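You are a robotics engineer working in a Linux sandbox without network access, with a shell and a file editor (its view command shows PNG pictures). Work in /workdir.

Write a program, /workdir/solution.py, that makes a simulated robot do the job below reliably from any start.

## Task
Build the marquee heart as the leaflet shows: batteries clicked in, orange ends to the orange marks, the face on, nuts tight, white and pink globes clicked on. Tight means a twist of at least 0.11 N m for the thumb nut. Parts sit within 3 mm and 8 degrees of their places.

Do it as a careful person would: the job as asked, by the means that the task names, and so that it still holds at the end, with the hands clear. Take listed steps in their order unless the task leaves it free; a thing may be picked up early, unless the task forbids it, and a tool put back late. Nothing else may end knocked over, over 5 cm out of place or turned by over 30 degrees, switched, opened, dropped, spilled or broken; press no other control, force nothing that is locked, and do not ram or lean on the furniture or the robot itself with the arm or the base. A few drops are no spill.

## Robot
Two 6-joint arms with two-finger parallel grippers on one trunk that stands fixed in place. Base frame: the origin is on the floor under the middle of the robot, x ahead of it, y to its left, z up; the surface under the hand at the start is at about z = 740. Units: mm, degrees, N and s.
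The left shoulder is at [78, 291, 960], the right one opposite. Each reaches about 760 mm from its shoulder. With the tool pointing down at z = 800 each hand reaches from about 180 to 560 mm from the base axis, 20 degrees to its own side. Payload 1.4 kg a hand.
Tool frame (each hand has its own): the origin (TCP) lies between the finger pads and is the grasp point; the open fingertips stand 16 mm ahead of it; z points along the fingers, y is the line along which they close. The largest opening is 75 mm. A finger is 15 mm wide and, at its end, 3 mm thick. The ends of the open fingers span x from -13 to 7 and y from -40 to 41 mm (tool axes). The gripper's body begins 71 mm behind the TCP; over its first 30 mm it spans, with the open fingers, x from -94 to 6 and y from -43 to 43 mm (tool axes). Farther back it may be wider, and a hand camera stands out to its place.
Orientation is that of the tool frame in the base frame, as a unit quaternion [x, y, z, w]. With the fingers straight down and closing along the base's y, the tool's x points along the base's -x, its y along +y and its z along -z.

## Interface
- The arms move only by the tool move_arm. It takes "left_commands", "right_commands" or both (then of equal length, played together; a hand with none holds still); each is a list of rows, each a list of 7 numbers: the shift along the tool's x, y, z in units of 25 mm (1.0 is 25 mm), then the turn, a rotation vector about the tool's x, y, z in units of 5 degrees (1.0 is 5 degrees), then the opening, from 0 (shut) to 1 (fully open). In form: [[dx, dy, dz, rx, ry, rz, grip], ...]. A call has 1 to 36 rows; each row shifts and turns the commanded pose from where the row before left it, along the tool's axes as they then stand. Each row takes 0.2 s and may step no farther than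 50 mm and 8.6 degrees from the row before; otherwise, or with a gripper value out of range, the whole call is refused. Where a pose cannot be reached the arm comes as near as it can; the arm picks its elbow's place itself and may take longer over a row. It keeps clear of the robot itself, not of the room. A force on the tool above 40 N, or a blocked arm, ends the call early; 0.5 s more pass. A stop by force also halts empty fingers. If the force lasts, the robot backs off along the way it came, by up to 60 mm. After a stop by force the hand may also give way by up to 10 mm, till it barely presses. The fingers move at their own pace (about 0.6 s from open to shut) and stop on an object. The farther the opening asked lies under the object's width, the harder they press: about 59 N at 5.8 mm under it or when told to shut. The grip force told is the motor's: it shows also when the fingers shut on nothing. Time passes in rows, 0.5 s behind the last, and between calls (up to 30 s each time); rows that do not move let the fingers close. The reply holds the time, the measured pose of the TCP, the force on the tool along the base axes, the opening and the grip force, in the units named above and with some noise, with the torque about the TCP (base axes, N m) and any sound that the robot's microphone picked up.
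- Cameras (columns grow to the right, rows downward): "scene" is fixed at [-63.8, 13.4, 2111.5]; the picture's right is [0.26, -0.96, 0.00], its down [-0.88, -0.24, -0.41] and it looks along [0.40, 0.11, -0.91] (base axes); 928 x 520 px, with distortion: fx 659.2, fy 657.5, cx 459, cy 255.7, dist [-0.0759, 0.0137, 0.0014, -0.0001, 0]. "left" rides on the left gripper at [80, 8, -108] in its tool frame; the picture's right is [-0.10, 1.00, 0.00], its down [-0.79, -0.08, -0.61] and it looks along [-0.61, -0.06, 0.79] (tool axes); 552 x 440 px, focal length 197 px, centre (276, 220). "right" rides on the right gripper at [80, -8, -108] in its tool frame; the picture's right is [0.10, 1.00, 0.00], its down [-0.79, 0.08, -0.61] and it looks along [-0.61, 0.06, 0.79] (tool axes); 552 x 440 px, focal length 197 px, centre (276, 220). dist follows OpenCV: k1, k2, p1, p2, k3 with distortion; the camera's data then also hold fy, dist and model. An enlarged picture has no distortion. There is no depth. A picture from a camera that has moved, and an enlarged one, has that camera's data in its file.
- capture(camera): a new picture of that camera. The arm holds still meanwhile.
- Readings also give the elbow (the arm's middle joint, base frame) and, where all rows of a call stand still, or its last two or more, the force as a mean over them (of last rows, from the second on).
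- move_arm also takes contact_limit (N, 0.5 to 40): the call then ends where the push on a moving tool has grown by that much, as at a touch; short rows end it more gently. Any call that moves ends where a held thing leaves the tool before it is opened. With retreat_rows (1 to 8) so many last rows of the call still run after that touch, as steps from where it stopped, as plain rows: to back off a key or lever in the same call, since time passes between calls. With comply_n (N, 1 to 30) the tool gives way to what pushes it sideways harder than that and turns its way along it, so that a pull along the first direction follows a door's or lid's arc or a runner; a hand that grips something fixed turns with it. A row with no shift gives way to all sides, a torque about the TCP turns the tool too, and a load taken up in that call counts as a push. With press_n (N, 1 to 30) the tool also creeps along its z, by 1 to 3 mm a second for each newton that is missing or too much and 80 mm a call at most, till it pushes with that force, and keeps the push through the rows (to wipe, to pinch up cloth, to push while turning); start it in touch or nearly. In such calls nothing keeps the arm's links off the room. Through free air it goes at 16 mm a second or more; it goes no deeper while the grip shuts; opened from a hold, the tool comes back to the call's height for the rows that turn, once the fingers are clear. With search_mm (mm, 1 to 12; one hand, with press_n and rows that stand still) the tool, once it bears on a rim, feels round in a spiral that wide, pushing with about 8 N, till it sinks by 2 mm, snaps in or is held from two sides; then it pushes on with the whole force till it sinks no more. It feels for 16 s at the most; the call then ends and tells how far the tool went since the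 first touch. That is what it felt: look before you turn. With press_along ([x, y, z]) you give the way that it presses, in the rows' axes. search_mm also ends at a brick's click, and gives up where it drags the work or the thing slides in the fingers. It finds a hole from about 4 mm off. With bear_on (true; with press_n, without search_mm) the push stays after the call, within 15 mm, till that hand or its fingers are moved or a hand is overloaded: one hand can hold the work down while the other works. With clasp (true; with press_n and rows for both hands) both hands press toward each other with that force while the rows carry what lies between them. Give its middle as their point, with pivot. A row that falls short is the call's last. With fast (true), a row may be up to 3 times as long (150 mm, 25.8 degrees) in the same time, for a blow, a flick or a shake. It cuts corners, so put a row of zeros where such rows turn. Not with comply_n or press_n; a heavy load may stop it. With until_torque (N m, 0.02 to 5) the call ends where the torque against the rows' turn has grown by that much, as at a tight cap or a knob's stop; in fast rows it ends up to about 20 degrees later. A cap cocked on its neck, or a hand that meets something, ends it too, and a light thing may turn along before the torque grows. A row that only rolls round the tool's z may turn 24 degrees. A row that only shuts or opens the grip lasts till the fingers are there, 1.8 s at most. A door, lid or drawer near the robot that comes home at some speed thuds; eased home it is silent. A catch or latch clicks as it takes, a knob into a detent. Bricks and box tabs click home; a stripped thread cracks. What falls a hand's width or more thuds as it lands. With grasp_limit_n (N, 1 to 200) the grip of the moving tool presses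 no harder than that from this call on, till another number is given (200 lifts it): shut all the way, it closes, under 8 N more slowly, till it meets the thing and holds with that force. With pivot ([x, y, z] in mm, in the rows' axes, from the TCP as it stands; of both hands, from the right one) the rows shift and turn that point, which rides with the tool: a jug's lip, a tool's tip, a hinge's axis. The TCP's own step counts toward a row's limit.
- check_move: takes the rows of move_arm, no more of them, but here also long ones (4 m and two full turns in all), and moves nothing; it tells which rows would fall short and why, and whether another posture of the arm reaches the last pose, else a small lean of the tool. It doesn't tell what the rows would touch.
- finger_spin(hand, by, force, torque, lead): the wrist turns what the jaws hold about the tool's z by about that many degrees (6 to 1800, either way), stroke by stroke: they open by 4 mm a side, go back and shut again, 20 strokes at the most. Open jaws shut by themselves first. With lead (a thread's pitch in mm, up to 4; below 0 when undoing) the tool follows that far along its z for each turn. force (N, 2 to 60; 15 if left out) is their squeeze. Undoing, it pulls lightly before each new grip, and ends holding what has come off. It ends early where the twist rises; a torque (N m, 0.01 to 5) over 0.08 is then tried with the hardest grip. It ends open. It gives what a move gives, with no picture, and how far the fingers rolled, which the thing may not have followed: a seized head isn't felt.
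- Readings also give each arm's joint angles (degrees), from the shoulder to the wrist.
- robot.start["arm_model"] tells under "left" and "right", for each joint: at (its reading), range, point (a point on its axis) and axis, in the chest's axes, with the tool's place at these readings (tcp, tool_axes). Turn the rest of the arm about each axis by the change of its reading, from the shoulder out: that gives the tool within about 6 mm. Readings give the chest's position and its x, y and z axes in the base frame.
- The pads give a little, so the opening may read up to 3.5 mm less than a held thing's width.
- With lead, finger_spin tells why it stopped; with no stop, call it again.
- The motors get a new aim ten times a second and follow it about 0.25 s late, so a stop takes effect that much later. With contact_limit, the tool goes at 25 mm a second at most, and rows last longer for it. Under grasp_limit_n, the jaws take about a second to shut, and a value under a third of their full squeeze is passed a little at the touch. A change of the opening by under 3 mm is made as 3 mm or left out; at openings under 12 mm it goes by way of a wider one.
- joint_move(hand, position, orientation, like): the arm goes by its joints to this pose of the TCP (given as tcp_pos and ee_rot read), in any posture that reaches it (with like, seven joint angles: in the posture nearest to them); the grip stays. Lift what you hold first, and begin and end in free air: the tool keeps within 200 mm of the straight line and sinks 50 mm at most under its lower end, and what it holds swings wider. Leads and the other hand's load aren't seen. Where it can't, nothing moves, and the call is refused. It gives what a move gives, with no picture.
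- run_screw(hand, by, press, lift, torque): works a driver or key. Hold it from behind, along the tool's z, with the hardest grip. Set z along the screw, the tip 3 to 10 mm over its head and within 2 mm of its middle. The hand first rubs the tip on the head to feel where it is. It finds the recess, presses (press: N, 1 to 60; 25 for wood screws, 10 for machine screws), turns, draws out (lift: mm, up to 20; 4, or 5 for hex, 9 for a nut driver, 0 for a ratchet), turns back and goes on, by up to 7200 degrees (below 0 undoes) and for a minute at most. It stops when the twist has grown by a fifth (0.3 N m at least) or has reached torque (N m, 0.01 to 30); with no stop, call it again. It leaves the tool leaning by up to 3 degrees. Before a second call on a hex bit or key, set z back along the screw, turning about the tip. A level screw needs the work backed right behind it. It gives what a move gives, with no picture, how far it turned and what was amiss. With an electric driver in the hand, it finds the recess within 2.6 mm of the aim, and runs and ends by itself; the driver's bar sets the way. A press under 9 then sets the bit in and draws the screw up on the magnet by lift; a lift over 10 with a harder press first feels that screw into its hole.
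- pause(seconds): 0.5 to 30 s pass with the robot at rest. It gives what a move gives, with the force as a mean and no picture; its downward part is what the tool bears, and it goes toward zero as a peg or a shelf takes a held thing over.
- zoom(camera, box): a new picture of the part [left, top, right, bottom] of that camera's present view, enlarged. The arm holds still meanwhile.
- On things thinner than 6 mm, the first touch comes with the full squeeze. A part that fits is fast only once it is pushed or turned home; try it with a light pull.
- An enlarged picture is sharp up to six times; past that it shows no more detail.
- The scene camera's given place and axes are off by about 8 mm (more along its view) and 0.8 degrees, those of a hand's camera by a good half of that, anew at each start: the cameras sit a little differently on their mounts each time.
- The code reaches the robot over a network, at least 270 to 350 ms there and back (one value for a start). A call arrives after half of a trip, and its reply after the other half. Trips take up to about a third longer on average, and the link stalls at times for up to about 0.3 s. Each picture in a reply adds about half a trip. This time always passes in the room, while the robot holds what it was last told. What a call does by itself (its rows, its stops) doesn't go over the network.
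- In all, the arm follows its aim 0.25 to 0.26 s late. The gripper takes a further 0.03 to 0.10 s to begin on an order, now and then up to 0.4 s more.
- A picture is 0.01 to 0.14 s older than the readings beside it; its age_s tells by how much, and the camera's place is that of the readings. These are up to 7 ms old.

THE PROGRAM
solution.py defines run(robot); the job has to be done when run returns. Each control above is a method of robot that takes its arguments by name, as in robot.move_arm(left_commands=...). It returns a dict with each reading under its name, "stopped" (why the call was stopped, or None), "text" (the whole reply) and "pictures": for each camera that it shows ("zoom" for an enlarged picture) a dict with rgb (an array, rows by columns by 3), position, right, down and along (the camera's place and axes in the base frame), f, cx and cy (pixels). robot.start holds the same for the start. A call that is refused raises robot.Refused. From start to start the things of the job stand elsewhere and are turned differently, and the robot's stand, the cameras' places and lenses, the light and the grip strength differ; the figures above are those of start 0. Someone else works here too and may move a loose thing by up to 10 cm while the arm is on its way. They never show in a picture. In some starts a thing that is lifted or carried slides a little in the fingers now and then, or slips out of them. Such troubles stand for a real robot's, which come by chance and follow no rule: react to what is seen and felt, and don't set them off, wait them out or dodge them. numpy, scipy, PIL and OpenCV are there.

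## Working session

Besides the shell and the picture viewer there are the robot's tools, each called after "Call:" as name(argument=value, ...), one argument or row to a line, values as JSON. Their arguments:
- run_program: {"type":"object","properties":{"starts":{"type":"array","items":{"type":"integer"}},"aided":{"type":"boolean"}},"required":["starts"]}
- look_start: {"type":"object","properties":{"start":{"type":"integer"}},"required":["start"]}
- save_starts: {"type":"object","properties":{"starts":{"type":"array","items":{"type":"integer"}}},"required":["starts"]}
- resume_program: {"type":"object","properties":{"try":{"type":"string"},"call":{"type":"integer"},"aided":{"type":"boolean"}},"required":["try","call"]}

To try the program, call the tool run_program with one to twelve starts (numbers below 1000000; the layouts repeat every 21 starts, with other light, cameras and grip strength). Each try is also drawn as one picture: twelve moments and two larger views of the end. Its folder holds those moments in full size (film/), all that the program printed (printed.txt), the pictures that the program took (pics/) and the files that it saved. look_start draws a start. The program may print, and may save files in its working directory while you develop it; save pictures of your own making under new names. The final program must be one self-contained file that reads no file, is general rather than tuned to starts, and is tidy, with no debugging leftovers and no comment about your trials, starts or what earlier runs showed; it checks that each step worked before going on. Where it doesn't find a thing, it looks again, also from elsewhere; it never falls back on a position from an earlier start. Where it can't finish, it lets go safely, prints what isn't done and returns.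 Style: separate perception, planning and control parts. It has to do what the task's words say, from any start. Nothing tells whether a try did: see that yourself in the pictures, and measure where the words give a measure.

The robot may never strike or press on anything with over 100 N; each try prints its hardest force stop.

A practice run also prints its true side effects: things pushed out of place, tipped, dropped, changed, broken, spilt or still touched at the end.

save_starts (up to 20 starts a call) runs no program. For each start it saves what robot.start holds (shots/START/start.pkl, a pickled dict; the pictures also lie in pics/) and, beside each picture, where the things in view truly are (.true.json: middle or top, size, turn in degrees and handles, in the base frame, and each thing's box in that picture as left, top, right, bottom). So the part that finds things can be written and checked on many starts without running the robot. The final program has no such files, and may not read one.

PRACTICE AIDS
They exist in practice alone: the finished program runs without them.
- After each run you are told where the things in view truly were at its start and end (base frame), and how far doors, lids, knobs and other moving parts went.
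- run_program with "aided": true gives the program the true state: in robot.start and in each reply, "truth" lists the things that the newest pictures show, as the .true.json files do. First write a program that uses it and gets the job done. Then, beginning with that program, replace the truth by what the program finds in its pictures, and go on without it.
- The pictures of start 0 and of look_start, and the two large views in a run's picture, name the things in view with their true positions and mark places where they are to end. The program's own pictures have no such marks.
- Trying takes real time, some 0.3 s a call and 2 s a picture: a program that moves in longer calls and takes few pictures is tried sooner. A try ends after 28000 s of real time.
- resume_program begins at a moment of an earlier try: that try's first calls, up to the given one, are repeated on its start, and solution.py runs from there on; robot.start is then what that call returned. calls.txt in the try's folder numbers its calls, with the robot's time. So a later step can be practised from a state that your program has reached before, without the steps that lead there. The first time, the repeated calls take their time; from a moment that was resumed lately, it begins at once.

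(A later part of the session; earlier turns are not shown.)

```bash
cd /workdir && cat dev/e8.py dev/log.py
```

```text
O=np.zeros(3)
def refind(B,t):
    v=B.arm.look(); B.scene.parts.remove(t); F=B.scene.spot_things([v],t.kind,t.centre,130); B.scene.parts.append(t); t.pose=F[0].pose; t.views=[]; dbg('REFOUND',t.centre)
def fetch(B,t,goal,last=lambda p:True,surcharge=0.0):
    g=GRIPS[t.kind]
    def plan():
        R=B.relief(t); rests=resting_poses(t.kind,free_spots(B.scene,R))
        return plan_transfer(R,[Station(B.models,g,p) for p in starting_poses(t)],[Station(B.models,g,*r) for r in rests],Station(B.models,g,goal,surcharge,gap=max(round(g.width+6),14)),last)
    for it in range(7):
        t0=time.time(); p=plan(); dbg(f'plan {time.time()-t0:.1f}s cost {p.cost:.1f}'); B.use(B.arms[p.arm]); tool=p.source.tool(p.arm,p.hold)
        if t.kind=='face':
            B.look_from(t.centre,300); t.pose=locate_heart([B.arm.look()],'face').pose
        elif not t.views:
            B.look_from(t.centre,190,t.centre-pos(shifted(tool,45*Z)@B.arm.model.mount))
            if not B.refresh(t): refind(B,t); continue
        p=plan(); B.use(B.arms[p.arm]); tool=p.source.tool(p.arm,p.hold)
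        B.go(shifted(tool,45*way_out(tool)),g.gaps[p.hold]); old=t.pose
        if t.kind=='face':
            s=B.measure('face',t.pose)
            if s.share<.6: continue
            t.pose=s.pose; tool=t.pose@inverse(old)@tool
        else:
            if not B.refresh(t): refind(B,t); continue
            if t.kind!='nut' and angle_between(t.axis,axis_of(old))>10*DEG: continue
            tool=shifted(tool,t.centre-pos(old))
            if t.kind=='nut' and t.axis@axis_of(p.source.pose)<0: t.pose=frame_along(-t.axis,t.centre)
        to=p.target.tool(p.arm,p.hold); dbg('TAKE',t.kind,B.arm.hand,brief(tool),'to',brief(to))
        B.take(t,tool); dbg('planned hold',brief(B.hold),B.arm.opening)
        if p.target.pose is goal: return to
        B.go(shifted(to,25*Z)); B.measure_hold(); R=B.relief()
        for share in (1,.7,.4,0):
            tool=aligned(to,B.hold,p.target.pose,O,share); low=min(s[:,2].min() for s in Thing(t.kind,tool@B.hold).solids)
            tool=shifted(tool,(TABLE+on_map(B.scene.level,pos(p.target.pose))-low)*Z)
            if np.isfinite(strain(B.arm.model,tool[None])+crowding(R,tool[None],np.array([32]))): break
        B.slide(shifted(tool,5*Z),7); B.slide(shifted(tool,-4*Z),2.5,True); B.arm.settle(tool,pos(B.hold),99,0)
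        t.pose=tool@B.hold; B.arm.set_fingers(g.gaps[p.hold]); B.held=None; B.slide(shifted(tool,45*way_out(tool)),7); B.refresh(t)
def batteries(B):
    S=B.scene
    for t,h in zip([t for t in S.parts if t.kind=='battery'],HOLDERS):
        seat=frame_along(X,at_height(h,14.3))
        tool=fetch(B,t,S.box.pose@seat); A=B.arm
        B.go(shifted(tool,25*Z)); B.measure_hold(); box=B.measure('box',S.box.pose).pose
        tool=aligned(tool,B.hold,box@seat,O); pt=pos(B.hold); B.slide(shifted(tool,14*Z),7)
        B.slide(shifted(tool,-2*Z),2.5,True); A.settle(tool,pt,9,0); A.heard=''
        for f in (10,18,27):
            if not A.heard: A.push(tool,pt,downward(f*.8,f),2)
        A.push(tool,pt,downward(8,3,0),2)
        A.set_fingers(20); t.pose=box@seat; B.held=None; B.slide(shifted(tool,50*Z))
def face(B):
    S=B.scene; t=S.face; up=frame(position=BOX_HEIGHT*Z); goal=S.box.pose@up
    tool=fetch(B,t,goal); A=B.arm; B.measure_hold()
    inward=unit(at_height(pos(goal)-pos(tool),0)); tool=goal@inverse(B.hold)
    B.go(shifted(tool,60*inward+45*Z)); B.measure_hold(); box=B.measure('box',S.box.pose).pose
    tool=box@up@inverse(B.hold); B.slide(shifted(tool,20*Z)); B.measure_hold(); tool=box@up@inverse(B.hold); pt=pos(B.hold)
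    B.slide(shifted(tool,-2*Z),2,True); A.settle(tool,pt,99,0); B.measure_hold()
    A.set_fingers(15); t.pose=box@up; B.held=None; B.slide(shifted(tool,50*Z)); B.look_from(t.centre,230)
    S.box.pose=B.measure('heart',box).pose; B.measure('face',S.box.pose@up); dbg(_truth('face',t.centre),_truth('box',t.centre))
def nuts(B):
    S=B.scene
    for t,h in list(zip(sorted([t for t in S.parts if t.kind=='nut'],key=lambda t:length(t.centre-S.box.centre)),STUDS))[:2]:
        seat=frame(position=at_height(h,DECK+NUT_HALF))
        tool=fetch(B,t,S.box.pose@seat); A=B.arm
        B.go(shifted(tool,25*Z)); B.measure_hold(); box=B.measure('heart',S.box.pose).pose
        tool=aligned(tool,B.hold,box@seat,-NUT_HALF*Z); pt=pos(B.hold); B.slide(shifted(tool,11*Z),7)
        B.slide(shifted(tool,0*Z),2,True); A.settle(tool,pt,9,0); A.push(shifted(tool,5*Z),pt,downward(2,4),2); B.measure_hold()
        arc=turning_range(A.model,B.relief(),tool,pos(box@seat),31); dbg('arc',len(arc)); z=(carry(A.pose,pt)-carry(tool,pt))[2]
        for k in range(22):
            A.set_fingers(31); A.follow(shifted(arc[::-1][(len(arc)//2 if k==0 else 0):],max(z-.3*k,1)*Z),True)
            if k%2==0: t.pose=shifted(box@seat,3*Z); v=A.look(t.centre[None],100); s=fit([v],SHAPES['nut'],t.pose,spread_of(.7,4,2,1)); dbg('nut z',carry(inverse(box@seat),pos(s.pose)).round(1),s.share.round(2),_truth('nut',t.centre))
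            A.set_fingers(0,grasp_limit_n=8); A.push(shifted(arc,max(z-.3*k,1)*Z),pt,downward(*[2]*len(arc)))
            if abs(A.torque[2])>.14 and k>3: break
        A.set_fingers(31); t.pose=box@seat; B.held=None; B.slide(shifted(A.pose,50*Z)); B.measure('heart',box)
def globes(B):
    S=B.scene; g=GRIPS['pink globe']
    for kind,h in zip(('white globe','pink globe','white globe'),POSTS[[0,3,6]]):
        t=min((t for t in S.parts if t.kind==kind and t.seat is None),key=lambda t:length(t.centre-S.box.centre))
        seat=frame(position=at_height(h,DECK+NECK_END))
        tool=fetch(B,t,S.box.pose@seat,lambda p:p[2,2]>.95); A=B.arm
        B.go(shifted(tool,25*Z)); B.measure_hold(); box=B.measure('heart',S.box.pose).pose
        tool=aligned(tool,B.hold,box@seat,-NECK_END*Z); pt=pos(B.hold); B.slide(shifted(tool,13*Z),7)
        B.slide(shifted(tool,-1*Z),2,True); A.settle(tool,pt,9,0); A.heard=''; B.measure_hold()
        for f in (4,10,18,27):
            if not A.heard: A.push(tool,pt,downward(f*.8,f),2)
        A.push(tool,pt,downward(4,2,0),2); B.measure_hold()
        A.set_fingers(32); t.pose=box@seat; t.seat=seat; B.held=None; B.slide(shifted(tool,50*Z)); B.refresh(t); dbg('seat error',carry(inverse(box),t.centre)-pos(seat))
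def main(robot):
    B=Workbench(robot); B.get_ready(); dbg([(t.kind[0],t.centre.round().tolist()) for t in B.scene.parts])
    batteries(B); face(B); dbg('NUTS'); nuts(B); dbg('GLOBES'); globes(B)
import pickle, time, traceback
np.set_printoptions(precision=2,suppress=True,linewidth=200)
LOG=[]; TAG=[None]
def dbg(*a):
    with open('dbg.txt','a') as f: print(f'[{len(LOG)-1}]',*a,file=f)
class Log:
    def __init__(s,robot): s.r=robot; s.start=robot.start; s.Refused=robot.Refused; s.add('start',{},robot.start)
    def add(s,n,k,r):
        d=dict(r); d['pictures']={c:{a:b for a,b in p.items() if a!='rgb'} for c,p in (r.get('pictures') or {}).items()}
        LOG.append(dict(name=n,args=k,reply=d,tag=TAG[0],real=time.time()))
        if r.get('stopped'): dbg('STOPPED',r['stopped'])
        for key in r:
            if 'sound' in key or 'heard' in key: dbg('SOUND',r[key])
        if len(LOG)%50==0: s.save()
    def __getattr__(s,n):
        def f(**k):
            r=getattr(s.r,n)(**k); s.add(n,k,r); return r
        return f
    def save(s): pickle.dump(LOG,open('log.pkl','wb'))
_look=Arm.look
def _look2(s,*a,**k):
    v=_look(s,*a,**k); v.n=len(LOG)-1
    LOG[-1]['view']=dict(hand=s.hand,q=v.q,slack=v.slack,opening=v.opening,errors=s.model.errors.copy()); return v
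Arm.look=_look2
_follow=Arm.follow
def _follow2(s,poses,*a,**k):
    r=_follow(s,poses,*a,**k); e=twist_between(np.asarray(poses)[-1],s.pose)
    LOG[-1]['move']=dict(hand=s.hand,miss=e,friction=s.friction.copy(),aim=s.aim,q=s.q,pose=s.pose,goal=np.asarray(poses)[-1]); return r
Arm.follow=_follow2
_run=globals().get('run')
def run(robot):
    robot=Log(robot)
    try: globals().get('main',_run)(robot)
    except Exception as e: dbg(traceback.format_exc()); print("CRASH",repr(e))
    finally: robot.save()
def brief(P): return f'{pos(P).round(1)} ax {axis_of(P).round(3)}'
def _wrap(cls,name,after):
    f=getattr(cls,name,None)
    if f is None: return
    def g(s,*a,**k):
        r=f(s,*a,**k); after(s,r,*a,**k); return r
    setattr(cls,name,g)
def _truth(kind,c):
    T=[t for t in LOG[-1]['reply'].get('truth') or [] if kind in t['name']]
    if T: t=min(T,key=lambda t:length(c-t['centre'])); return f"true {t['centre']} tilt {t['tilt']} yaw {t['yaw']}"
    return ''
_wrap(Workbench,'refresh',lambda s,r,t:dbg('refresh',t.kind,r,brief(t.pose),f'q{t.quality:.2f}',len(t.views),_truth(t.kind,t.centre)))
_wrap(Workbench,'measure_hold',lambda s,r,*a:dbg('hold',brief(s.hold),r and f'q{r.share:.2f} n{r.count}',_truth(s.held.kind,pos(s.arm.pose))))
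_wrap(Workbench,'measure',lambda s,r,k,p,*a:dbg('measure',k,(twist_between(p,r.pose)/[1,1,1,DEG,DEG,DEG]).round(2),f'q{r.share:.2f} n{r.count}'))
_wrap(Arm,'set_fingers',lambda s,r,g,**k:dbg('fingers',g,'->',s.opening,s.reply[s.hand+'_grasp_force']))
_wrap(Arm,'push',lambda s,r,P,pt,W,*a,**k:dbg('push',W[-1],'off',(carry(s.pose,pt)-carry(np.reshape(P,(-1,4,4))[-1],pt)).round(1),'F',s.force,'M',s.torque,'w',s.opening))
_wrap(Arm,'settle',lambda s,r,P,pt,*a,**k:dbg('settle',(carry(s.pose,pt)-carry(P,pt)).round(2),(twist_between(P,s.pose)[3:]/DEG).round(2)))
```

```bash
cd /workdir && cat src/20_perception.py
```

```text
# ======================================================================================
# Perception
# ======================================================================================

PICTURE = np.array([552, 440])

# Weights of red, green and blue in which a thing is brighter than what lies round it.
REDNESS, WARMTH, LIGHT = np.array([1.0, -1.0, 0.0]), np.array([1.0, 0.0, -1.0]), np.array([0.2, 0.4, 0.4])
PINKNESS, BRASS = np.array([0.5, -1.4, 0.9]), np.array([0.1, 1.1, -1.2])
WHITE_ON_RED, WHITE_ON_WOOD = np.array([-0.5, 1.0, 0.0]), np.array([-0.7, 0.0, 1.0])


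def grey_of(rgb, tint=np.ones(3), tolerance=0.4):
    """The colour that the grey table has in a picture, given a rough idea of it."""
    colours = np.asarray(rgb, float)[::6, ::6].reshape(-1, 3)
    evened = colours * tint.mean() / tint
    grey = colours[(evened.min(1) > 80) & (np.ptp(evened, axis=1) < tolerance * evened.max(1))]
    return np.median(grey, 0) if len(grey) > 300 else 160 * tint / tint.mean()


class View:
    """A hand camera's picture, with the state of the arm that took it."""

    def __init__(self, picture, tint, model, q, slack, opening):
        self.model, self.q, self.slack, self.opening = model, q, slack, opening
        self.f, self.centre = picture["f"], np.array([picture["cx"], picture["cy"]]) - 0.5
        self.rgb = np.asarray(picture["rgb"], np.uint8)
        self.grey = grey_of(self.rgb, tint, 0.15)
        self.smooth = cv2.GaussianBlur(self.rgb, (0, 0), 0.8)
        self.place()

    def place(self):
        """Works out where the picture was taken and what the hand hides, by the arm's model as it stands."""
        self.tool = self.model.true_pose(self.q, self.slack)
        self.camera = self.tool @ self.model.mount
        self.eye = pos(self.camera)
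        self.open = cv2.rectangle(np.ones(PICTURE[::-1], np.uint8), (0, 0), PICTURE - 1, 0, 5)
        self.hide(carry(self.tool, part) for part in hand_solids(self.opening))

    def hide(self, solids):
        for hull in map(self.hull, solids):
            cv2.polylines(cv2.fillConvexPoly(self.open, hull, 0), [hull], True, 0, 3 + round(self.f / 70))

    def depth(self, points):
        return np.maximum((points - self.eye) @ axis_of(self.camera), 1)

    def project(self, points):
        seen = (points - self.eye) @ rot(self.camera)
        return seen[..., :2] / np.maximum(seen[..., 2:], 1) * self.f + self.centre

    def rays(self, pixels):
        return at_height((pixels - self.centre) / self.f, 1) @ rot(self.camera).T

    def on_level(self, pixels, z):
        rays = self.rays(pixels)
        return self.eye + rays * ((z - self.eye[2]) / np.minimum(rays[..., 2], -1e-3))[..., None]

    def colours(self, pixels):
        """The colours at a grid of pixels, with the table's grey as 1."""
        rgb = cv2.remap(self.smooth, pixels.astype(np.float32), None, cv2.INTER_LINEAR,
                        borderMode=cv2.BORDER_REPLICATE)
        return rgb / self.grey.astype(np.float32)

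    def hull(self, corners):
        return cv2.convexHull(np.round(np.clip(self.project(corners), -2e4, 2e4)).astype(np.int32))

    def shows(self, points):
        """Which of these points are in the picture and not behind the hand."""
        return lookup(self.open, self.project(points)) > 0

    def cover(self, solids):
        """For each pixel, the depth of the nearest of these solids; 0 on the hand and the border."""
        depths = self.open * np.int16(9999)
        for depth, i in sorted(((self.depth(solid.mean(0)), i) for i, solid in enumerate(solids)), reverse=True):
            cv2.fillConvexPoly(depths, self.hull(solids[i]), int(depth))
        return depths * self.open


def lookup(image, pixels):
    pixels = np.round(np.clip(pixels, 0, PICTURE - 1)).astype(int)
    return image[pixels[..., 1], pixels[..., 0]]


@dataclass
class Shape:
    """What a thing looks like: convex solids and upright walls, each with its colour weights."""
    solids: list  # (corners, weights or None if its outline isn't used)
    walls: list = field(default_factory=list)  # (points, normals, z if seen, z if turned away, weights)
    slabs: list = field(default_factory=list)  # solids that hide nothing
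    may_be_darker: bool = False

    def edges(self, view, pose, others):
        """Points on the outlines in view, with their normals in the picture and their colour weights."""
        solids = [carry(pose, corners) for corners, _ in self.solids]
        parts = []
        for corners, (_, weights) in zip(solids, self.solids):
            if weights is not None:
                parts.append((*silhouette(view, corners), weights, -14))
        eye = carry(inverse(pose), view.eye)[:2]
        for points, normals, z_seen, z_away, weights in self.walls:
            points = at_height(points, np.where(np.sum((eye - points) * normals, 1) > 0, z_seen, z_away))
            ahead = points + at_height(normals[:, ::-1] * (1, -1), 0)
            points, ahead = carry(pose, points), carry(pose, ahead)
            parts.append((points, view.project(ahead) - view.project(points), weights, 14))
        counts = [len(part[0]) for part in parts]
        points, tangents = (np.concatenate([part[i] for part in parts]) for i in (0, 1))
        weights, nearer = (np.repeat([part[i] for part in parts], counts, 0) for i in (2, 3))
        normals = unit(tangents[:, ::-1] * (1, -1))
        cover = view.cover([*solids, *others])
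        clear = lookup(cover, view.project(points) + 3 * normals) > np.maximum(view.depth(points) - nearer, 0)
        return points[clear], normals[clear], weights[clear]


def silhouette(view, corners):
    """Points round a convex solid's outline, with its tangents in the picture."""
    pixels = np.clip(view.project(corners), -2e4, 2e4)
    order = cv2.convexHull(pixels.astype(np.float32), returnPoints=False)[:, 0]
    order = np.r_[order, order[0]]
    sides = np.diff(pixels[order], axis=0)
    gone = np.r_[0, np.cumsum(length(sides))]
    marks = np.linspace(0, gone[-1], int(np.clip(gone[-1] / 4, 6, 100)), endpoint=False)
    points = np.stack([np.interp(marks, gone, corners[order, i]) for i in range(3)], 1)
    return points, sides[np.clip(np.searchsorted(gone, marks) - 1, 0, None)]


def find_edges(view, points, normals, weights, reach, may_be_darker=False):
    """How many pixels out along each normal the picture's edge lies, and its contrast."""
    steps = np.maximum(reach * view.f / view.depth(points), 3.0) / 14
    offsets = steps[:, None] * np.arange(-18, 19)
    colours = view.colours(view.project(points)[:, None] + offsets[..., None] * normals[:, None])
    profile = np.sum(colours * weights[:, None], -1)
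    gap = int(np.clip(round(1.2 / np.median(steps)), 1, 3))
    fall = ndimage.gaussian_filter1d(np.roll(profile, gap, 1) - np.roll(profile, -gap, 1), gap / 3, axis=1)
    fall = np.maximum(fall, -0.7 * may_be_darker * fall)
    best = 5 + np.argmax((fall * np.exp(-(np.arange(-18, 19) / 18) ** 2))[:, 5:-5], 1)
    before, peak, after = (fall[np.arange(len(best)), best + i] for i in (-1, 0, 1))
    fine = np.clip((after - before) / np.maximum(2 * (2 * peak - before - after), 1e-6), -1, 1)
    return (best - 18 + fine) * steps, peak


@dataclass
class Sighting:
    """A pose fitted to pictures, of which view is the last."""
    view: View
    camera: np.ndarray  # where the camera was taken to be
    pose: np.ndarray
    weight: np.ndarray  # inverse covariance of a twist of the pose, from the pictures alone
    count: int  # edge points that should show
    share: float  # of those, how many do

    @property
    def merit(self):
        return self.count * (self.share - 0.5)


def edge_misses(view, shape, pose, others, reach):
    """For each point of the outline: its offset, the trust in it, pixels per mm, and its slopes."""
    points, normals, weights = shape.edges(view, pose, others)
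    if len(points) < 3:
        return np.zeros((0, 10))
    offsets, contrast = find_edges(view, points, normals, weights, reach, shape.may_be_darker)
    scale = view.f / view.depth(points)
    lean = np.sum(normals * (view.project(points) - view.centre), 1) / view.f
    push = np.c_[normals, -lean] @ rot(view.camera).T * scale[:, None]
    trust = np.clip((contrast - 0.015) / 0.04, 0, 1)
    return np.c_[offsets, trust, scale, push, np.cross(points - pos(pose), push), np.ones(len(push))]


def fit(views, shape, guess, spread, others=(), reaches=(4, 2, 1)):
    """Fits a shape's edges to pictures. spread is how far off the guess may be, as a twist.

    Edges are sought within each of the reaches (mm) in turn. A seventh unknown takes up blur.
    """
    prior = np.diag(1 / np.r_[spread, 0.25] ** 2)
    pose = guess
    for reach in reaches:
        misses = np.concatenate([edge_misses(view, shape, pose, others, reach) for view in views])
        if len(misses) < 8:
            return Sighting(views[-1], views[-1].camera, guess, np.zeros((6, 6)), len(misses), 0.0)
        (offsets, trust, scale), slopes, step = misses[:, :3].T, misses[:, 3:], np.zeros(7)
        for tolerance in np.geomspace(reach, reach / 4, 5):
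            tolerance = np.maximum(tolerance * scale, 1.0)
            belief = trust / (1 + ((offsets - slopes @ step) / tolerance) ** 2) ** 2 / tolerance ** 2
            weight = slopes.T @ (belief[:, None] * slopes)
            pull = prior @ np.r_[twist_between(pose, guess), 0]
            step = np.linalg.solve(weight + prior, slopes.T @ (belief * offsets) + pull)
        pose = nudged(pose, step[:6])
    share = np.mean(trust * (np.abs(offsets - slopes @ step) < np.maximum(0.45 * scale, 1.2)))
    weight = weight[:6, :6] - np.outer(weight[:6, 6], weight[6, :6]) / (weight[6, 6] + prior[6, 6])
    return Sighting(views[-1], views[-1].camera, pose, weight, len(misses), share)


def inset(corners, by):
    """A polygon with its sides moved inward."""
    sides = unit(np.roll(corners, -1, 0) - corners)[:, ::-1] * (1, -1)
    before = np.roll(sides, 1, 0)
    return corners - by * (sides + before) / (1 + np.sum(sides * before, 1))[:, None]


def rim_solids(wall, low, high):
    ring = np.stack([OUTLINE, inset(OUTLINE, wall)], 1)
    pieces = np.concatenate([ring, np.roll(ring, -1, 0)], 1)
    return [(prism(piece, low, high), None) for piece in pieces]


def post_solids(foot, weights):
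    stem = ((POST_RADIUS, foot), (POST_RADIUS, POST_SHOULDER), (POST_TIP_RADIUS, POST_TOP))
    return [(lathe(*stem, centre=post), weights) for post in POSTS]


def hole_walls(centres, radius, z_seen, z_away, weights):
    return [(centre + radius * circle(16), -circle(16), z_seen, z_away, weights) for centre in centres]


def make_shapes():
    outer, outward = along_polygon(OUTLINE, 4)
    inner, inward = along_polygon(inset(OUTLINE, BOX_WALL)[::-1], 4)
    leds = [lathe((LED_RADIUS, POST_TOP), (LED_RADIUS, LED_TOP), centre=post) for post in POSTS]
    studs = [lathe((STUD_RADIUS, DECK), (STUD_RADIUS, STUD_TOP), centre=stud) for stud in STUDS]
    spacers = [lathe((6, BOX_FLOOR), (6, BOX_HEIGHT), centre=stud) for stud in STUDS]
    holders = [block((side * HOLDER_GAP, side * HOLDER_END), (y - 10.5, y + 10.5), (BOX_FLOOR, HOLDER_TOP))
               for _, y in HOLDERS for side in (-1, 1)]
    beds = [block((-HOLDER_END, HOLDER_END), (y - 10.5, y + 10.5), (BOX_FLOOR, HOLDER_FLOOR)) for _, y in HOLDERS]
    halves = [OUTLINE[side * OUTLINE[:, 0] >= 0] for side in (-1, 1)]
    ball = lathe(*(BALL * circle(40)[np.arange(-10, 11)]), count=40)
    neck = lathe((NECK_RADIUS, -NECK_END), (NECK_RADIUS, -9))
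    return {
        "box": Shape(rim_solids(BOX_WALL, 0, BOX_HEIGHT) + post_solids(BOX_FLOOR, WHITE_ON_WOOD)
                     + [(solid, None) for solid in leds + studs + spacers + holders],
                     [(outer, outward, BOX_HEIGHT, BOX_HEIGHT, WARMTH + 0.15 * LIGHT),
                      (inner, inward, BOX_HEIGHT, BOX_HEIGHT, 0.5 * WARMTH + 0.5 * LIGHT)],
                     beds + [prism(half, 0, BOX_FLOOR) for half in halves]),
        "face": Shape(rim_solids(FACE_WALL, 0, FACE_HEIGHT),
                      [(outer, outward, 0, FACE_HEIGHT, REDNESS)]
                      + hole_walls(POSTS, POST_HOLE, 0, FACE_PLATE, REDNESS)
                      + hole_walls(STUDS, STUD_HOLE, 0, FACE_PLATE, REDNESS),
                      [prism(half, 0, FACE_PLATE) for half in halves]),
        "heart": Shape(rim_solids(FACE_WALL, BOX_HEIGHT, BOX_HEIGHT + FACE_HEIGHT)
                       + post_solids(DECK, WHITE_ON_RED) + [(led, WHITE_ON_RED) for led in leds]
                       + [(stud, -REDNESS) for stud in studs],
                       [(outer, outward, BOX_HEIGHT, BOX_HEIGHT + FACE_HEIGHT, REDNESS)]),
        "white globe": Shape([(ball, LIGHT), (neck, LIGHT)], may_be_darker=True),
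        "pink globe": Shape([(ball, PINKNESS), (neck, PINKNESS)]),
        "nut": Shape([(lathe((NUT_RADIUS, -NUT_HALF), (NUT_RADIUS, NUT_HALF), count=40), BRASS)],
                     hole_walls([(0, 0)], NUT_BORE, NUT_HALF, NUT_HALF, np.array([0.6, 0.4, 0]))),
        "battery": Shape([(lathe((CELL_RADIUS, -CELL_HALF), (CELL_RADIUS, CELL_BAND)), -WARMTH),
                          (lathe((CELL_RADIUS, CELL_BAND), (CELL_RADIUS, CELL_HALF)), WARMTH)]),
    }


SHAPES = make_shapes()


def spread_of(across, up, tilt, yaw):
    """How far off a pose may be, from mm and degrees."""
    return np.array([across, across, up, tilt * DEG, tilt * DEG, yaw * DEG])


def from_above(view, points):
    """The picture's colours at a grid of points, and which of the points are in view."""
    return view.colours(view.project(points)), view.shows(points)


def find_heart(view, kind, centre, radius):
    """The best match of the box, the face or the two together, within a radius of a point."""
    cell = 3.0
    ticks = np.arange(-radius - 150, radius + 150, cell)
    grid = np.stack(np.meshgrid(ticks, ticks), -1) + centre[:2]
    colours, seen = from_above(view, at_height(grid, TABLE + {"face": 10, "box": 16, "heart": 34}[kind]))
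    red, green, blue = np.moveaxis(colours, -1, 0)
    alike = (blue < 0.8 * red) & (green > 0.72 * red) if kind == "box" else green + blue < 0.95 * red
    evidence = (seen * (2.0 * alike - 1)).astype(np.float32)
    matches = []
    for yaw in np.arange(0, 360, 8) * DEG:
        inside = np.zeros((101, 101), np.float32)
        cv2.fillPoly(inside, [np.round(OUTLINE @ about(Z, yaw)[:2, :2].T / cell + 50).astype(np.int32)], 1)
        template = 3 * inside - 2 * cv2.dilate(inside, np.ones((9, 9)))
        _, score, _, corner = cv2.minMaxLoc(cv2.matchTemplate(evidence, template, cv2.TM_CCORR))
        matches.append((score, yaw, tuple(grid[corner[1] + 50, corner[0] + 50])))
    sightings = [fit([view], SHAPES[kind], frame(about(Z, yaw), at_height(place, TABLE)),
                     spread_of(20, 20, 4, 10), reaches=(16, 12, 8, 5, 3, 2, 1))
                 for _, yaw, place in sorted(matches)[-5:]]
    return max(sightings, key=lambda sighting: sighting.merit)


def locate_heart(views, kind):
    """The box, the face or the two together, lying on the table, from the picture that shows it best."""
    sightings = [find_heart(view, kind, view.on_level(PICTURE * (0.5, 0.35), TABLE), 200) for view in views]
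    best = max(sightings, key=lambda sighting: sighting.merit)
    if best.merit < 30:
        return None
    return Thing(kind, frame(about(Z, yaw_of(best.pose)), at_height(pos(best.pose), TABLE)))


def calibrate(models, landmarks):
    """Fits the arms' errors to lists of sightings, each list of one thing that lay flat on the table.

    Returns the poses of those things.
    """
    size = len(ArmModel.SPREAD)
    floor = np.diag(spread_of(0.3, 0.3, 0.1, 0.1) ** 2)
    groups = []
    for model in models:
        seen = [(i, s) for i, sightings in enumerate(landmarks) for s in sightings if s.view.model is model]
        columns = [(i, s.view.q, s.view.slack, s.camera, s.pose,
                    np.linalg.inv(np.linalg.cholesky(np.linalg.inv(s.weight) + floor))) for i, s in seen]
        groups.append([np.array(column) for column in zip(*columns)])

    def adopt(values):
        for i, model in enumerate(models):
            model.errors = values[i * size:(i + 1) * size] * model.SPREAD
        places = values[len(models) * size:].reshape(-1, 3)
        return frame(about(Z, places[:, 2] * DEG), at_height(places, TABLE))

    def misses(values):
        poses = adopt(values)
        parts = [values[:len(models) * size]]
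        for model, (index, q, slack, camera, pose, scale) in zip(models, groups):
            expected = camera @ inverse(model.true_pose(q, slack) @ model.mount) @ poses[index]
            miss = (scale @ twist_between(pose, expected)[..., None])[..., 0]
            parts.append((miss / (1 + (length(miss)[:, None] / 5) ** 2) ** 0.25).ravel())
        return np.concatenate(parts)

    first = [model.errors / model.SPREAD for model in models]
    first += [np.r_[pos(seen[-1].pose)[:2], yaw_of(seen[-1].pose) / DEG] for seen in landmarks]
    return adopt(least_squares(misses, np.concatenate(first), max_nfev=25, ftol=1e-4).x)


@dataclass(eq=False)
class Thing:
    kind: str
    pose: np.ndarray
    quality: float = 0.0  # how well it was seen
    views: list = field(default_factory=list)  # close looks at it as it now lies
    seat: np.ndarray = None  # its pose in the frame of the box, once it is built in

    @property
    def centre(self):
        return pos(self.pose)

    @property
    def axis(self):
        return axis_of(self.pose)

    @property
    def solids(self):
        return [carry(self.pose, corners) for corners, _ in SHAPES[self.kind].solids]

    @property
    def bulk(self):
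        return self.solids + [carry(self.pose, corners) for corners in SHAPES[self.kind].slabs]


def looks_like(kind, colours):
    """Which colours are those of this kind of thing (of a battery: its blue part)."""
    red, green, blue = np.moveaxis(colours, -1, 0)
    if kind == "white globe":
        return (green > 0.7) & (red < 1.22 * green) & (blue > 0.8 * green) & (blue < 1.12 * red)
    if kind == "pink globe":
        return (red > 1.25 * green) & (blue > 1.1 * green) & (blue > 0.5 * red) & (red > 0.45)
    if kind == "nut":
        return (green - blue > 0.33 * red) & (green > 0.6 * red) & (red > 0.2)
    if kind == "orange":
        return (green < 0.66 * red) & (green > 0.42 * red) & (blue < 0.62 * green) & (red > 0.6)
    return (blue > 1.4 * red) & (blue > 0.3)


def roundness(view, light, grid, cell):
    """For each point of a grid, how much of a ball's outline shows round it."""
    slope = np.stack(np.gradient(light)[::-1], -1)
    slope = (slope / np.maximum(length(slope), 0.03)[..., None]).astype(np.float32)
    lean = (grid - view.eye)[..., :2] / (view.eye - grid)[..., 2:]
    cells = np.stack(np.indices(light.shape)[::-1], -1)
    total = 0
    for way in circle(20):
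        stretched = way + lean * (lean @ way / (1 + np.hypot(1, length(lean))))[..., None]
        there = cv2.remap(slope, (cells + stretched * BALL / cell).astype(np.float32), None, cv2.INTER_NEAREST)
        total = total + (there @ way) ** 4 / 20
    return cv2.GaussianBlur(total, (0, 0), 0.7) - 0.1


def spots(view, kind, centre, radius):
    """Points near centre where the picture has a patch of that kind's colour and size."""
    cell = 1.5
    ticks = np.arange(-radius - 24, radius + 24, cell)
    grid = at_height(np.stack(np.meshgrid(ticks, ticks), -1) + centre[:2], centre[2])
    colours, seen = from_above(view, grid)
    alike = (looks_like(kind, colours) & seen).astype(np.float32)
    score = cv2.GaussianBlur(alike, (0, 0), 6 / cell)
    if kind == "white globe":
        score = (score > 0.75) * roundness(view, colours @ LIGHT, grid, cell)
    peaks = (score == ndimage.maximum_filter(score, 13)) & (score > 0.33) & (length(grid - centre) < radius)
    labels, count = ndimage.label(ndimage.binary_dilation(peaks, iterations=2))
    return [grid[labels == i].mean(0) for i in range(1, count + 1)]


def likely_poses(view, kind, spot):
    """The ways in which a thing that shows at this spot may be lying."""
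    around = at_height(circle(12), 0)
    if kind == "nut":
        axes = [Z] + [axis for axis in at_height(circle(16), 0) if axis @ (view.eye - spot) > 0]
    elif kind == "battery":
        orange = looks_like("orange", view.colours(view.project(
            spot + np.arange(12, 42, 2)[:, None, None] * at_height(circle(72), 0))))
        axis = at_height(circle(72), 0)[np.argmax(ndimage.uniform_filter1d(orange.mean(0), 5, mode="wrap"))]
        return [frame_along(axis, spot + shift * axis) for shift in (0, 4, 8, 12, 16)]
    else:
        axes = [Z, *(around + 0.15 * Z), *(around[::2] - 0.7 * Z), *(around[1::2] + Z)]
    return [frame_along(axis, spot) for axis in axes]


def has_colour(view, thing):
    middle = thing.centre - (thing.kind == "battery") * 8 * thing.axis
    ring = view.project(middle) + circle(16) * 5.5 * view.f / view.depth(middle)
    return looks_like(thing.kind, view.colours(ring[None])).mean() > 0.45


def identify(views, kind, spot, others=(), depth=5):
    """The thing of that kind at a spot, if the pictures bear it out. Its height is known within depth."""
    shape = SHAPES[kind]
    if "globe" in kind:
        ball = Shape(shape.solids[:1], may_be_darker=shape.may_be_darker)
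        ball = fit(views, ball, frame(position=spot), spread_of(5, depth, 1, 1), others, (5, 3, 2))
        if ball.share < 0.35:
            return None
        spot = pos(ball.pose)
    spread = spread_of(4, depth, 15 if "globe" in kind else 1.5, 20)
    tries = [fit(views, shape, guess, spread, others, (5, 2.5)) for guess in likely_poses(views[-1], kind, spot)]
    tries = [fit(views, shape, first.pose, spread, others, (2, 1))
             for first in sorted(tries, key=lambda sighting: sighting.merit)[-4:]]
    best = max(tries, key=lambda sighting: sighting.merit)
    thing = Thing(kind, best.pose, best.share)
    return thing if best.share > 0.5 and best.count > 14 and has_colour(views[-1], thing) else None


def sharpness(view, points):
    """How well a picture shows these points: from near, from above and enlarged."""
    sight = view.eye - points
    return view.shows(points) * 60 * view.f ** 0.3 * sight[..., 2] ** 2 / length(sight) ** 3


def mosaic(views, height):
    """The colours of the map's cells at a height over the table, each from the pictures that show it best."""
    grid = at_height(GRID[::2, ::2] + 0.5, TABLE + height)
    total, weights = 0, 1e-30
    for view in views:
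        weight = sharpness(view, grid)[..., None] ** 10
        total, weights = total + weight * view.colours(view.project(grid)), weights + weight
    return cv2.resize(np.float32(total / weights), GRID_SHAPE[::-1])


def patches(mask, width, area):
    """The outlines of a mask's patches that are at least so wide and so large."""
    solid = cv2.morphologyEx(np.uint8(mask), cv2.MORPH_OPEN, np.ones((width, width)))
    outlines = cv2.findContours(solid, cv2.RETR_EXTERNAL, cv2.CHAIN_APPROX_SIMPLE)[0]
    return [outline for outline in outlines if cv2.contourArea(outline) >= area]


def filled(outline):
    return cv2.fillPoly(np.zeros(GRID_SHAPE, np.uint8), [np.int32(np.round(outline))], 1) > 0


def rectangle_round(outline):
    return filled(cv2.boxPoints(cv2.minAreaRect(outline)))


def distance_from(mask):
    return cv2.distanceTransform(np.uint8(~mask), cv2.DIST_L2, 5)


def footprint(heart):
    return filled((carry(heart.pose, at_height(OUTLINE, 0))[:, :2] - GRID_ORIGIN)[:, ::-1])


class Scene:
    """What is known of the table and of the things on it."""

    def __init__(self):
        x, y = np.moveaxis(GRID, -1, 0)
        self.walls = np.uint8(np.select([y < -590, in_trunk(GRID)], [WALL, 235]))
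        self.ground = np.maximum(self.walls, np.uint8(np.clip(2 * (x - 600), 40, WALL)))
        self.level = np.zeros(GRID_SHAPE, np.uint8)  # the height of what things lie on
        self.open_table = np.ones(GRID_SHAPE, bool)
        self.front = 0  # x of the table's edge
        self.box = self.face = None
        self.parts = []

    @property
    def things(self):
        return [thing for thing in (self.box, self.face, *self.parts) if thing]

    def solids_near(self, point, radius, but=()):
        return [solid for thing in self.things if thing not in but
                for solid in thing.solids if length(solid[0] - point) < radius]

    def map_table(self, views):
        """Finds the table's edge, the boards with their pegs, and the leaflet and the cartons behind."""
        colours = mosaic(views, BOARD_HEIGHT + 2)
        red, green, blue = np.moveaxis(colours, -1, 0)
        x, y = np.moveaxis(GRID, -1, 0)
        grey = (np.abs(red - blue) < 0.16 * green) & (green > 0.65)
        self.front = GRID_ORIGIN[0] + np.argmax(grey.mean(1) > 0.55)
        table = x >= self.front
        spare = table & (distance_from(footprint(self.box) | footprint(self.face)) > 14)

        tall = (x > 880) | ((x > 720) & (y > 470))
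        pictures = patches(spare & (x > 580) & (green < 0.8 * red) & (blue > 0.9 * green), 9, 2500)
        if pictures:
            tall |= distance_from(rectangle_round(np.concatenate(pictures))) < 30
        boards = np.zeros(GRID_SHAPE, bool)
        brown = (blue < 0.75 * red) & (blue < green) | (distance_from(looks_like("battery", colours)) < 4)
        for outline in patches(spare & ~tall & brown, 27, 3000):
            patch = filled(outline)
            if x[patch].min() > 650:
                tall |= patch
            else:
                rectangle = rectangle_round(outline)
                boards |= rectangle if patch.sum() > 0.7 * rectangle.sum() else patch
        wood = np.median(green[boards]) if boards.any() else 1
        pegs = boards & (green > 1.45 * wood) & (blue < 0.85 * green) & (blue > 0.55 * green)

        self.level = np.uint8(BOARD_HEIGHT * boards)
        heights = self.level + PEG_HEIGHT * pegs + 2.2 * np.cumsum(tall, 0)
        self.ground = np.maximum(self.walls, np.uint8(heights.clip(max=WALL)))
        self.open_table = table & (self.ground < 30)

    def spot_things(self, views, kind, centre=None, radius=230):
        """Things of a kind that show in the pictures and aren't known yet, the best seen first."""
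        found = []
        for view in views:
            middle = view.on_level(PICTURE * (0.5, 0.35), TABLE + 14) if centre is None else centre
            for spot in spots(view, kind, middle, radius):
                known = [thing.centre for thing in self.parts + found if thing.kind == kind]
                if not on_map(self.open_table, spot) or any(in_line(view, spot, point) for point in known):
                    continue
                helpers = sorted((other for other in views if other.shows(spot) and length(other.eye - view.eye) > 60),
                                 key=lambda other: sharpness(other, spot))[-2:]
                others = self.solids_near(spot, 50)
                thing = identify([view], kind, spot, others, 8)
                if thing and helpers:
                    thing = identify([*helpers, view], kind, thing.centre, others, 8) or thing
                found += [thing] if thing else []
        return sorted(found, key=lambda thing: -thing.quality)


def in_line(view, a, b, within=17):
    """Whether two points show at nearly the same place."""
    return length(view.project(a) - view.project(b)) * view.depth(a) / view.f < within
```

```bash
cd /workdir && for s in 1 4; do echo == $s; sed -n '/NUTS/,$p' runs/016_start$s/dbg.txt | cut -c1-170 | awk 'NR<40 || /TAKE|arc|Trace|STOPPED|SOUND/' | head -70; done; ls runs/016_start1
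```

```text
== 1
[145] NUTS
[145] plan 0.2s cost 3.4
[148] refresh nut True [507.4 -78.5 751.5] ax [-0.12  0.06  0.99] q0.99 1 
[150] refresh nut True [506.9 -78.2 751.3] ax [-0.01 -0.01  1.  ] q0.84 2 
[150] TAKE nut right [505.5 -77.4 763.2] ax [ 0.12 -0.06 -0.99] to [364.1  65.6 790.3] ax [ 0.01 -0.01 -1.  ]
[154] settle [ 0.32 -0.09  0.81] [-0.09  0.04  0.08]
[155] fingers 0 -> 20.1 22.2
[156] planned hold [-0.4  0.2 12.8] ax [ 0.12 -0.03 -0.99] 20.1
[158] hold [-0.1  0.3 13.5] ax [ 0.31 -0.07 -0.95] q0.77 n69 
[159] measure heart [ 0.15 -0.34 -1.68  0.04  0.4  -0.39] q0.68 n328
[161] settle [ 0.43 -1.77  6.97] [-0.68 -0.27  0.33]
[162] push [ 0  0 -4  0  0  0] off [-0.2 -1.4  1.5] F [-0.7  0.2  4.7] M [-0.15  0.07  0.03] w 20.1
[163] hold [-0.5  0.5 13.1] ax [ 0.5  -0.09 -0.86] q1.00 n67 
[163] arc 1
[164] fingers 31 -> 31.1 0.1
[166] nut z [ 0.1  0.  10.4] 0.72 
[167] fingers 0 -> 20.4 11.1
[168] push [ 0  0 -2  0  0  0] off [ 1.3 -0.9  0.3] F [1.9 4.1 3.2] M [-0.13  0.14  0.01] w 20.4
[169] fingers 31 -> 31.4 0.0
[171] fingers 0 -> 20.4 10.3
[172] push [ 0  0 -2  0  0  0] off [ 0.   0.9 -0.3] F [0.9 3.1 3.1] M [-0.07  0.    0.03] w 20.4
[173] fingers 31 -> 31.4 0.0
[175] nut z [ 0.8  0.8 10. ] 0.73 
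[176] fingers 0 -> 20.4 11.5
[177] push [ 0  0 -2  0  0  0] off [1.3 0.1 0. ] F [1.  2.2 2.2] M [-0.06  0.1  -0.06] w 20.4
[178] fingers 31 -> 31.4 0.0
[180] fingers 0 -> 20.4 10.8
[181] push [ 0  0 -2  0  0  0] off [0.8 0.3 1.4] F [ 0.8 -1.7  2.2] M [-0.08  0.03 -0.02] w 20.4
[182] fingers 31 -> 31.4 0.1
[184] nut z [ 1.   1.4 10. ] 0.74 
[185] fingers 0 -> 20.4 11.0
[186] push [ 0  0 -2  0  0  0] off [-0.6  0.5 -1. ] F [-1.4 -2.6  0.9] M [-0.02 -0.06 -0.01] w 20.4
[187] fingers 31 -> 31.4 0.0
[189] fingers 0 -> 20.4 11.2
[190] push [ 0  0 -2  0  0  0] off [ 1.2 -0.4  0.6] F [ 0.1 -1.1  1.8] M [-0.02  0.   -0.01] w 20.4
[191] fingers 31 -> 31.4 0.1
[193] nut z [ 0.   1.4 10.5] 0.73 
[194] fingers 0 -> 20.4 10.8
[195] push [ 0  0 -2  0  0  0] off [-0.7  0.7 -1.4] F [ 1.1 -0.8  2.3] M [-0.15  0.02 -0.03] w 20.4
[270] TAKE nut left [ 264.5 -109.   763.5] ax [-0.11 -0.07 -0.99] to [421.2 125.5 791.1] ax [ 0.07  0.11 -0.99]
[284] arc 14
[379] STOPPED stopped in row 9 (left hand): the held thing left the tool; the commanded pose is now the measured one
[379] Traceback (most recent call last):
    A.set_fingers(0,grasp_limit_n=8); A.push(shifted(arc,max(z-.3*k,1)*Z),pt,downward(*[2]*len(arc)))
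== 4
[142] NUTS
[142] plan 0.1s cost 3.3
[144] refresh nut True [229.7 -68.2 756.3] ax [ 1.   -0.01 -0.04] q0.79 1 
[146] refresh nut True [228.9 -68.8 754.8] ax [-1.   -0.02  0.02] q0.56 2 
[146] TAKE nut left [236.9 -68.9 765.9] ax [-0.43  0.   -0.9 ] to [492.8 198.3 790.1] ax [ 0.27 -0.65 -0.71]
[148] settle [-0.39  0.7   1.36] [ 0.2   0.13 -0.07]
[149] fingers 0 -> 19.4 20.4
[150] planned hold [ 1.5 -0.7 14.5] ax [-0.91  0.03 -0.42] 19.4
[152] hold [ 1.4 -0.1 13.3] ax [-0.88  0.01 -0.48] q0.77 n70 
[153] measure heart [-0.82 -1.5  -1.49 -0.22  0.88 -0.04] q0.79 n438
[155] settle [-1.06 -0.83  6.22] [-0.76  0.13 -0.31]
[156] push [ 0  0 -4  0  0  0] off [-1.1  2.1 -3. ] F [0.8 1.3 2.5] M [-0.04  0.05 -0.03] w 19.4
[157] hold [ 0.4 -0.5 13.7] ax [-0.88  0.01 -0.48] q0.00 n67 
[157] arc 1
[158] fingers 31 -> 30.4 0.1
[160] nut z [-0.  0.  4.] 0.0 
[161] fingers 0 -> 20.0 6.0
[162] push [ 0  0 -2  0  0  0] off [ 0.5 -1.7 -0.6] F [ 0.2 -0.1  2.3] M [ 0.05  0.05 -0.02] w 20.0
[163] fingers 31 -> 31.0 0.1
[165] fingers 0 -> 20.0 10.7
[166] push [ 0  0 -2  0  0  0] off [-0.7 -1.   0.4] F [-2.2 -0.3  1.7] M [ 0.   -0.05  0.  ] w 20.0
[167] fingers 31 -> 31.0 0.1
[169] nut z [ 0.  -0.   2.5] 0.0 
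[170] fingers 0 -> 20.0 9.7
[171] push [ 0  0 -2  0  0  0] off [-0.3 -0.2  1.1] F [0.8 0.7 2. ] M [-0.05  0.08 -0.05] w 20.0
[172] fingers 31 -> 31.0 0.1
[174] fingers 0 -> 20.0 7.5
[175] push [ 0  0 -2  0  0  0] off [-0.8 -0.7  0. ] F [0.8 0.3 2.2] M [ 0.03  0.06 -0.01] w 20.0
[176] fingers 31 -> 31.0 0.0
[178] nut z [0.  0.  4.1] 0.01 
[179] fingers 0 -> 20.0 11.3
[180] push [ 0  0 -2  0  0  0] off [-1.   0.5 -0.2] F [ 0.7 -0.1  1.8] M [-0.06  0.02 -0.03] w 20.0
[181] fingers 31 -> 31.0 0.2
[183] fingers 0 -> 20.0 10.7
[184] push [ 0  0 -2  0  0  0] off [-2.  -0.6 -0.8] F [-1.8 -0.3  2.6] M [-0.01 -0.04 -0.04] w 20.0
[185] fingers 31 -> 31.0 0.0
[187] nut z [ 0.  -0.   4.8] 0.0 
[188] fingers 0 -> 20.0 12.2
[189] push [ 0  0 -2  0  0  0] off [-0.5  0.   0.2] F [-3.2 -2.1  2.2] M [ 0.01 -0.02  0.  ] w 20.0
[264] TAKE nut right [ 305.6 -266.7  759.8] ax [-0.04 -0.03 -1.  ] to [316.  92. 759.] ax [ 0.  0. -1.]
[279] TAKE nut left [320.7  89.8 764.5] ax [-0.03  0.17 -0.99] to [424.5 236.4 790.6] ax [-0.04 -0.12 -0.99]
[293] arc 16
[374] STOPPED stopped in row 17 (left hand): the held thing left the tool; the commanded pose is now the measured one
[374] Traceback (most recent call last):
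    A.set_fingers(0,grasp_limit_n=8); A.push(shifted(arc,max(z-.3*k,1)*Z),pt,downward(*[2]*len(arc)))
calls.txt
dbg.txt
film
film.png
log.pkl
pics
printed.txt
solution.py
```

```bash
cd /workdir && sed -n '/^\[268\]/,$p' runs/016_start1/dbg.txt | grep -v fingers | cut -c1-150 | head -60; echo; sed -n '/^\[262\]/,$p' runs/016_start4/dbg.txt | grep -v fingers| cut -c1-150 | head -60
```

```text
[268] refresh nut True [ 263.3 -109.7  754.9] ax [ 0.01 -0.01  1.  ] q1.00 1 
[270] refresh nut True [ 263.2 -109.8  750.9] ax [-0.03  0.    1.  ] q0.77 2 
[270] TAKE nut left [ 264.5 -109.   763.5] ax [-0.11 -0.07 -0.99] to [421.2 125.5 791.1] ax [ 0.07  0.11 -0.99]
[274] settle [ 0.09  0.29 -0.17] [0.24 0.15 0.06]
[276] planned hold [ 0.  -0.2 12.5] ax [ 0.16  0.04 -0.99] 20.0
[279] hold [-1.8 -0.4 15.4] ax [ 0.24  0.06 -0.97] q0.88 n68 
[280] measure heart [-0.44  0.05 -1.23  0.23  0.36 -0.8 ] q0.78 n322
[282] settle [-0.33  0.49  4.74] [ 0.07  0.4  -0.  ]
[283] push [ 0  0 -4  0  0  0] off [-0.5  0.3 -0.4] F [ 0.2 -1.   3.3] M [0.03 0.12 0.02] w 20.2
[284] hold [-4.  -1.  16.2] ax [ 0.49  0.17 -0.85] q0.94 n69 
[284] arc 14
[287] nut z [-0.2  0.8  7.5] 0.9 
[289] push [ 0  0 -2  0  0  0] off [-1.1  1.2 -1. ] F [-0.3 -2.6  3. ] M [0.12 0.02 0.05] w 20.4
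[293] push [ 0  0 -2  0  0  0] off [-1.1  1.4 -0.8] F [ 1.2 -1.5  3.1] M [0.13 0.06 0.08] w 20.1
[296] nut z [-0.1  1.   6.6] 0.93 
[298] push [ 0  0 -2  0  0  0] off [-1.6  1.  -0.6] F [ 0.5 -1.6  2.9] M [0.1  0.04 0.04] w 20.4
[302] push [ 0  0 -2  0  0  0] off [-1.7  0.7 -2.5] F [ 0.7 -2.   1.8] M [0.09 0.06 0.04] w 20.4
[305] nut z [-0.3  0.5  6.2] 0.91 
[307] push [ 0  0 -2  0  0  0] off [-1.   0.8 -2.6] F [ 2.3 -3.9  1. ] M [0.14 0.03 0.1 ] w 20.4
[311] push [ 0  0 -2  0  0  0] off [-1.6  0.6 -3.4] F [ 1.9 -3.6  2.1] M [0.13 0.05 0.04] w 20.4
[314] nut z [-0.7  0.   5.6] 0.91 
[316] push [ 0  0 -2  0  0  0] off [-3.  -0.3 -0.2] F [ 1.4 -2.4  2.7] M [0.13 0.04 0.05] w 20.4
[320] push [ 0  0 -2  0  0  0] off [-2.7 -0.6 -2.2] F [ 2.2 -3.7  1.6] M [0.14 0.02 0.05] w 20.4
[323] nut z [-1.  -0.5  5.3] 0.9 
[325] push [ 0  0 -2  0  0  0] off [-3.6 -0.7  0.4] F [-0.4 -2.6  3.7] M [0.08 0.03 0.05] w 20.4
[329] push [ 0  0 -2  0  0  0] off [-3.2 -0.9 -2.2] F [ 0.9 -1.4  2.1] M [0.09 0.06 0.03] w 20.4
[332] nut z [-0.9 -0.5  5.2] 0.91 
[334] push [ 0  0 -2  0  0  0] off [-4.1 -1.2 -0.1] F [-0.1 -2.8  2.6] M [0.1  0.03 0.05] w 20.4
[338] push [ 0  0 -2  0  0  0] off [-3.5 -1.4 -1.6] F [ 0.9 -4.   2.7] M [0.13 0.05 0.06] w 20.4
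[341] nut z [-1.4 -0.9  4.9] 0.89 
[343] push [ 0  0 -2  0  0  0] off [-3.8 -1.7 -0.8] F [ 0.  -1.9  3.1] M [0.15 0.04 0.05] w 20.1
[347] push [ 0  0 -2  0  0  0] off [-4.2 -2.  -0.9] F [-0.3 -2.4  3.6] M [0.07 0.02 0.03] w 20.5
[350] nut z [-1.7 -1.1  4.5] 0.88 
[352] push [ 0  0 -2  0  0  0] off [-4.5 -2.2 -0.2] F [-1.4 -2.   3.9] M [0.1  0.01 0.08] w 20.1
[356] push [ 0  0 -2  0  0  0] off [-3.9 -1.9 -2.1] F [ 0.3 -1.3  2.4] M [0.12 0.05 0.04] w 20.4
[359] nut z [-1.9 -1.2  4.1] 0.89 
[361] push [ 0  0 -2  0  0  0] off [-5.3 -2.9 -0.5] F [ 0.4 -2.9  2.8] M [ 0.07 -0.02  0.06] w 20.4
[365] push [ 0  0 -2  0  0  0] off [-4.6 -2.7 -2.8] F [ 1.9 -1.9  3. ] M [0.04 0.11 0.06] w 20.4
[368] nut z [-2.2 -1.9  3.4] 0.89 
[370] push [ 0  0 -2  0  0  0] off [-3.5 -2.3 -4.5] F [-0.8 -1.7  2. ] M [ 0.02 -0.03  0.06] w 20.7
[374] push [ 0  0 -2  0  0  0] off [-5.4 -3.7 -5.6] F [ 0.4 -0.3 -0.3] M [ 0.09 -0.03  0.06] w 20.5
[377] nut z [-0.7 -1.1  4. ] 0.2 
[379] STOPPED stopped in row 9 (left hand): the held thing left the tool; the commanded pose is now the measured one
[379] Traceback (most recent call last):
  File "solution.py", line 1533, in run
    try: globals().get('main',_run)(robot)
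         ~~~~~~~~~~~~~~~~~~~~~~~~~~^^^^^^^
  File "solution.py", line 1642, in main
    batteries(B); face(B); dbg('NUTS'); nuts(B); dbg('GLOBES'); globes(B)
                                        ~~~~^^^
  File "solution.py", line 1624, in nuts
                                      ~~~~~~^^^^^^^^^^^^^^^^^^^^^^^^^^^^^^^^^^^^^^^^^^^^^^^^^^^^^^^^^
  File "solution.py", line 1541, in g
    r=f(s,*a,**k); after(s,r,*a,**k); return r
  File "solution.py", line 1335, in push
    self.note(self.command(q + self.model.overreach(q, carry(poses, point), wrenches), hold))
              ~~~~~~~~~~~~^^^^^^^^^^^^^^^^^^^^^^^^^^^^^^^^^^^^^^^^^^^^^^^^^^^^^^^^^^^^^^^^^^
  File "solution.py", line 1304, in command
    raise Stopped(reply["stopped"])
<run_path>.Stopped: stopped in row 9 (left hand): the held thing left the tool; the commanded pose is now the measured one
```

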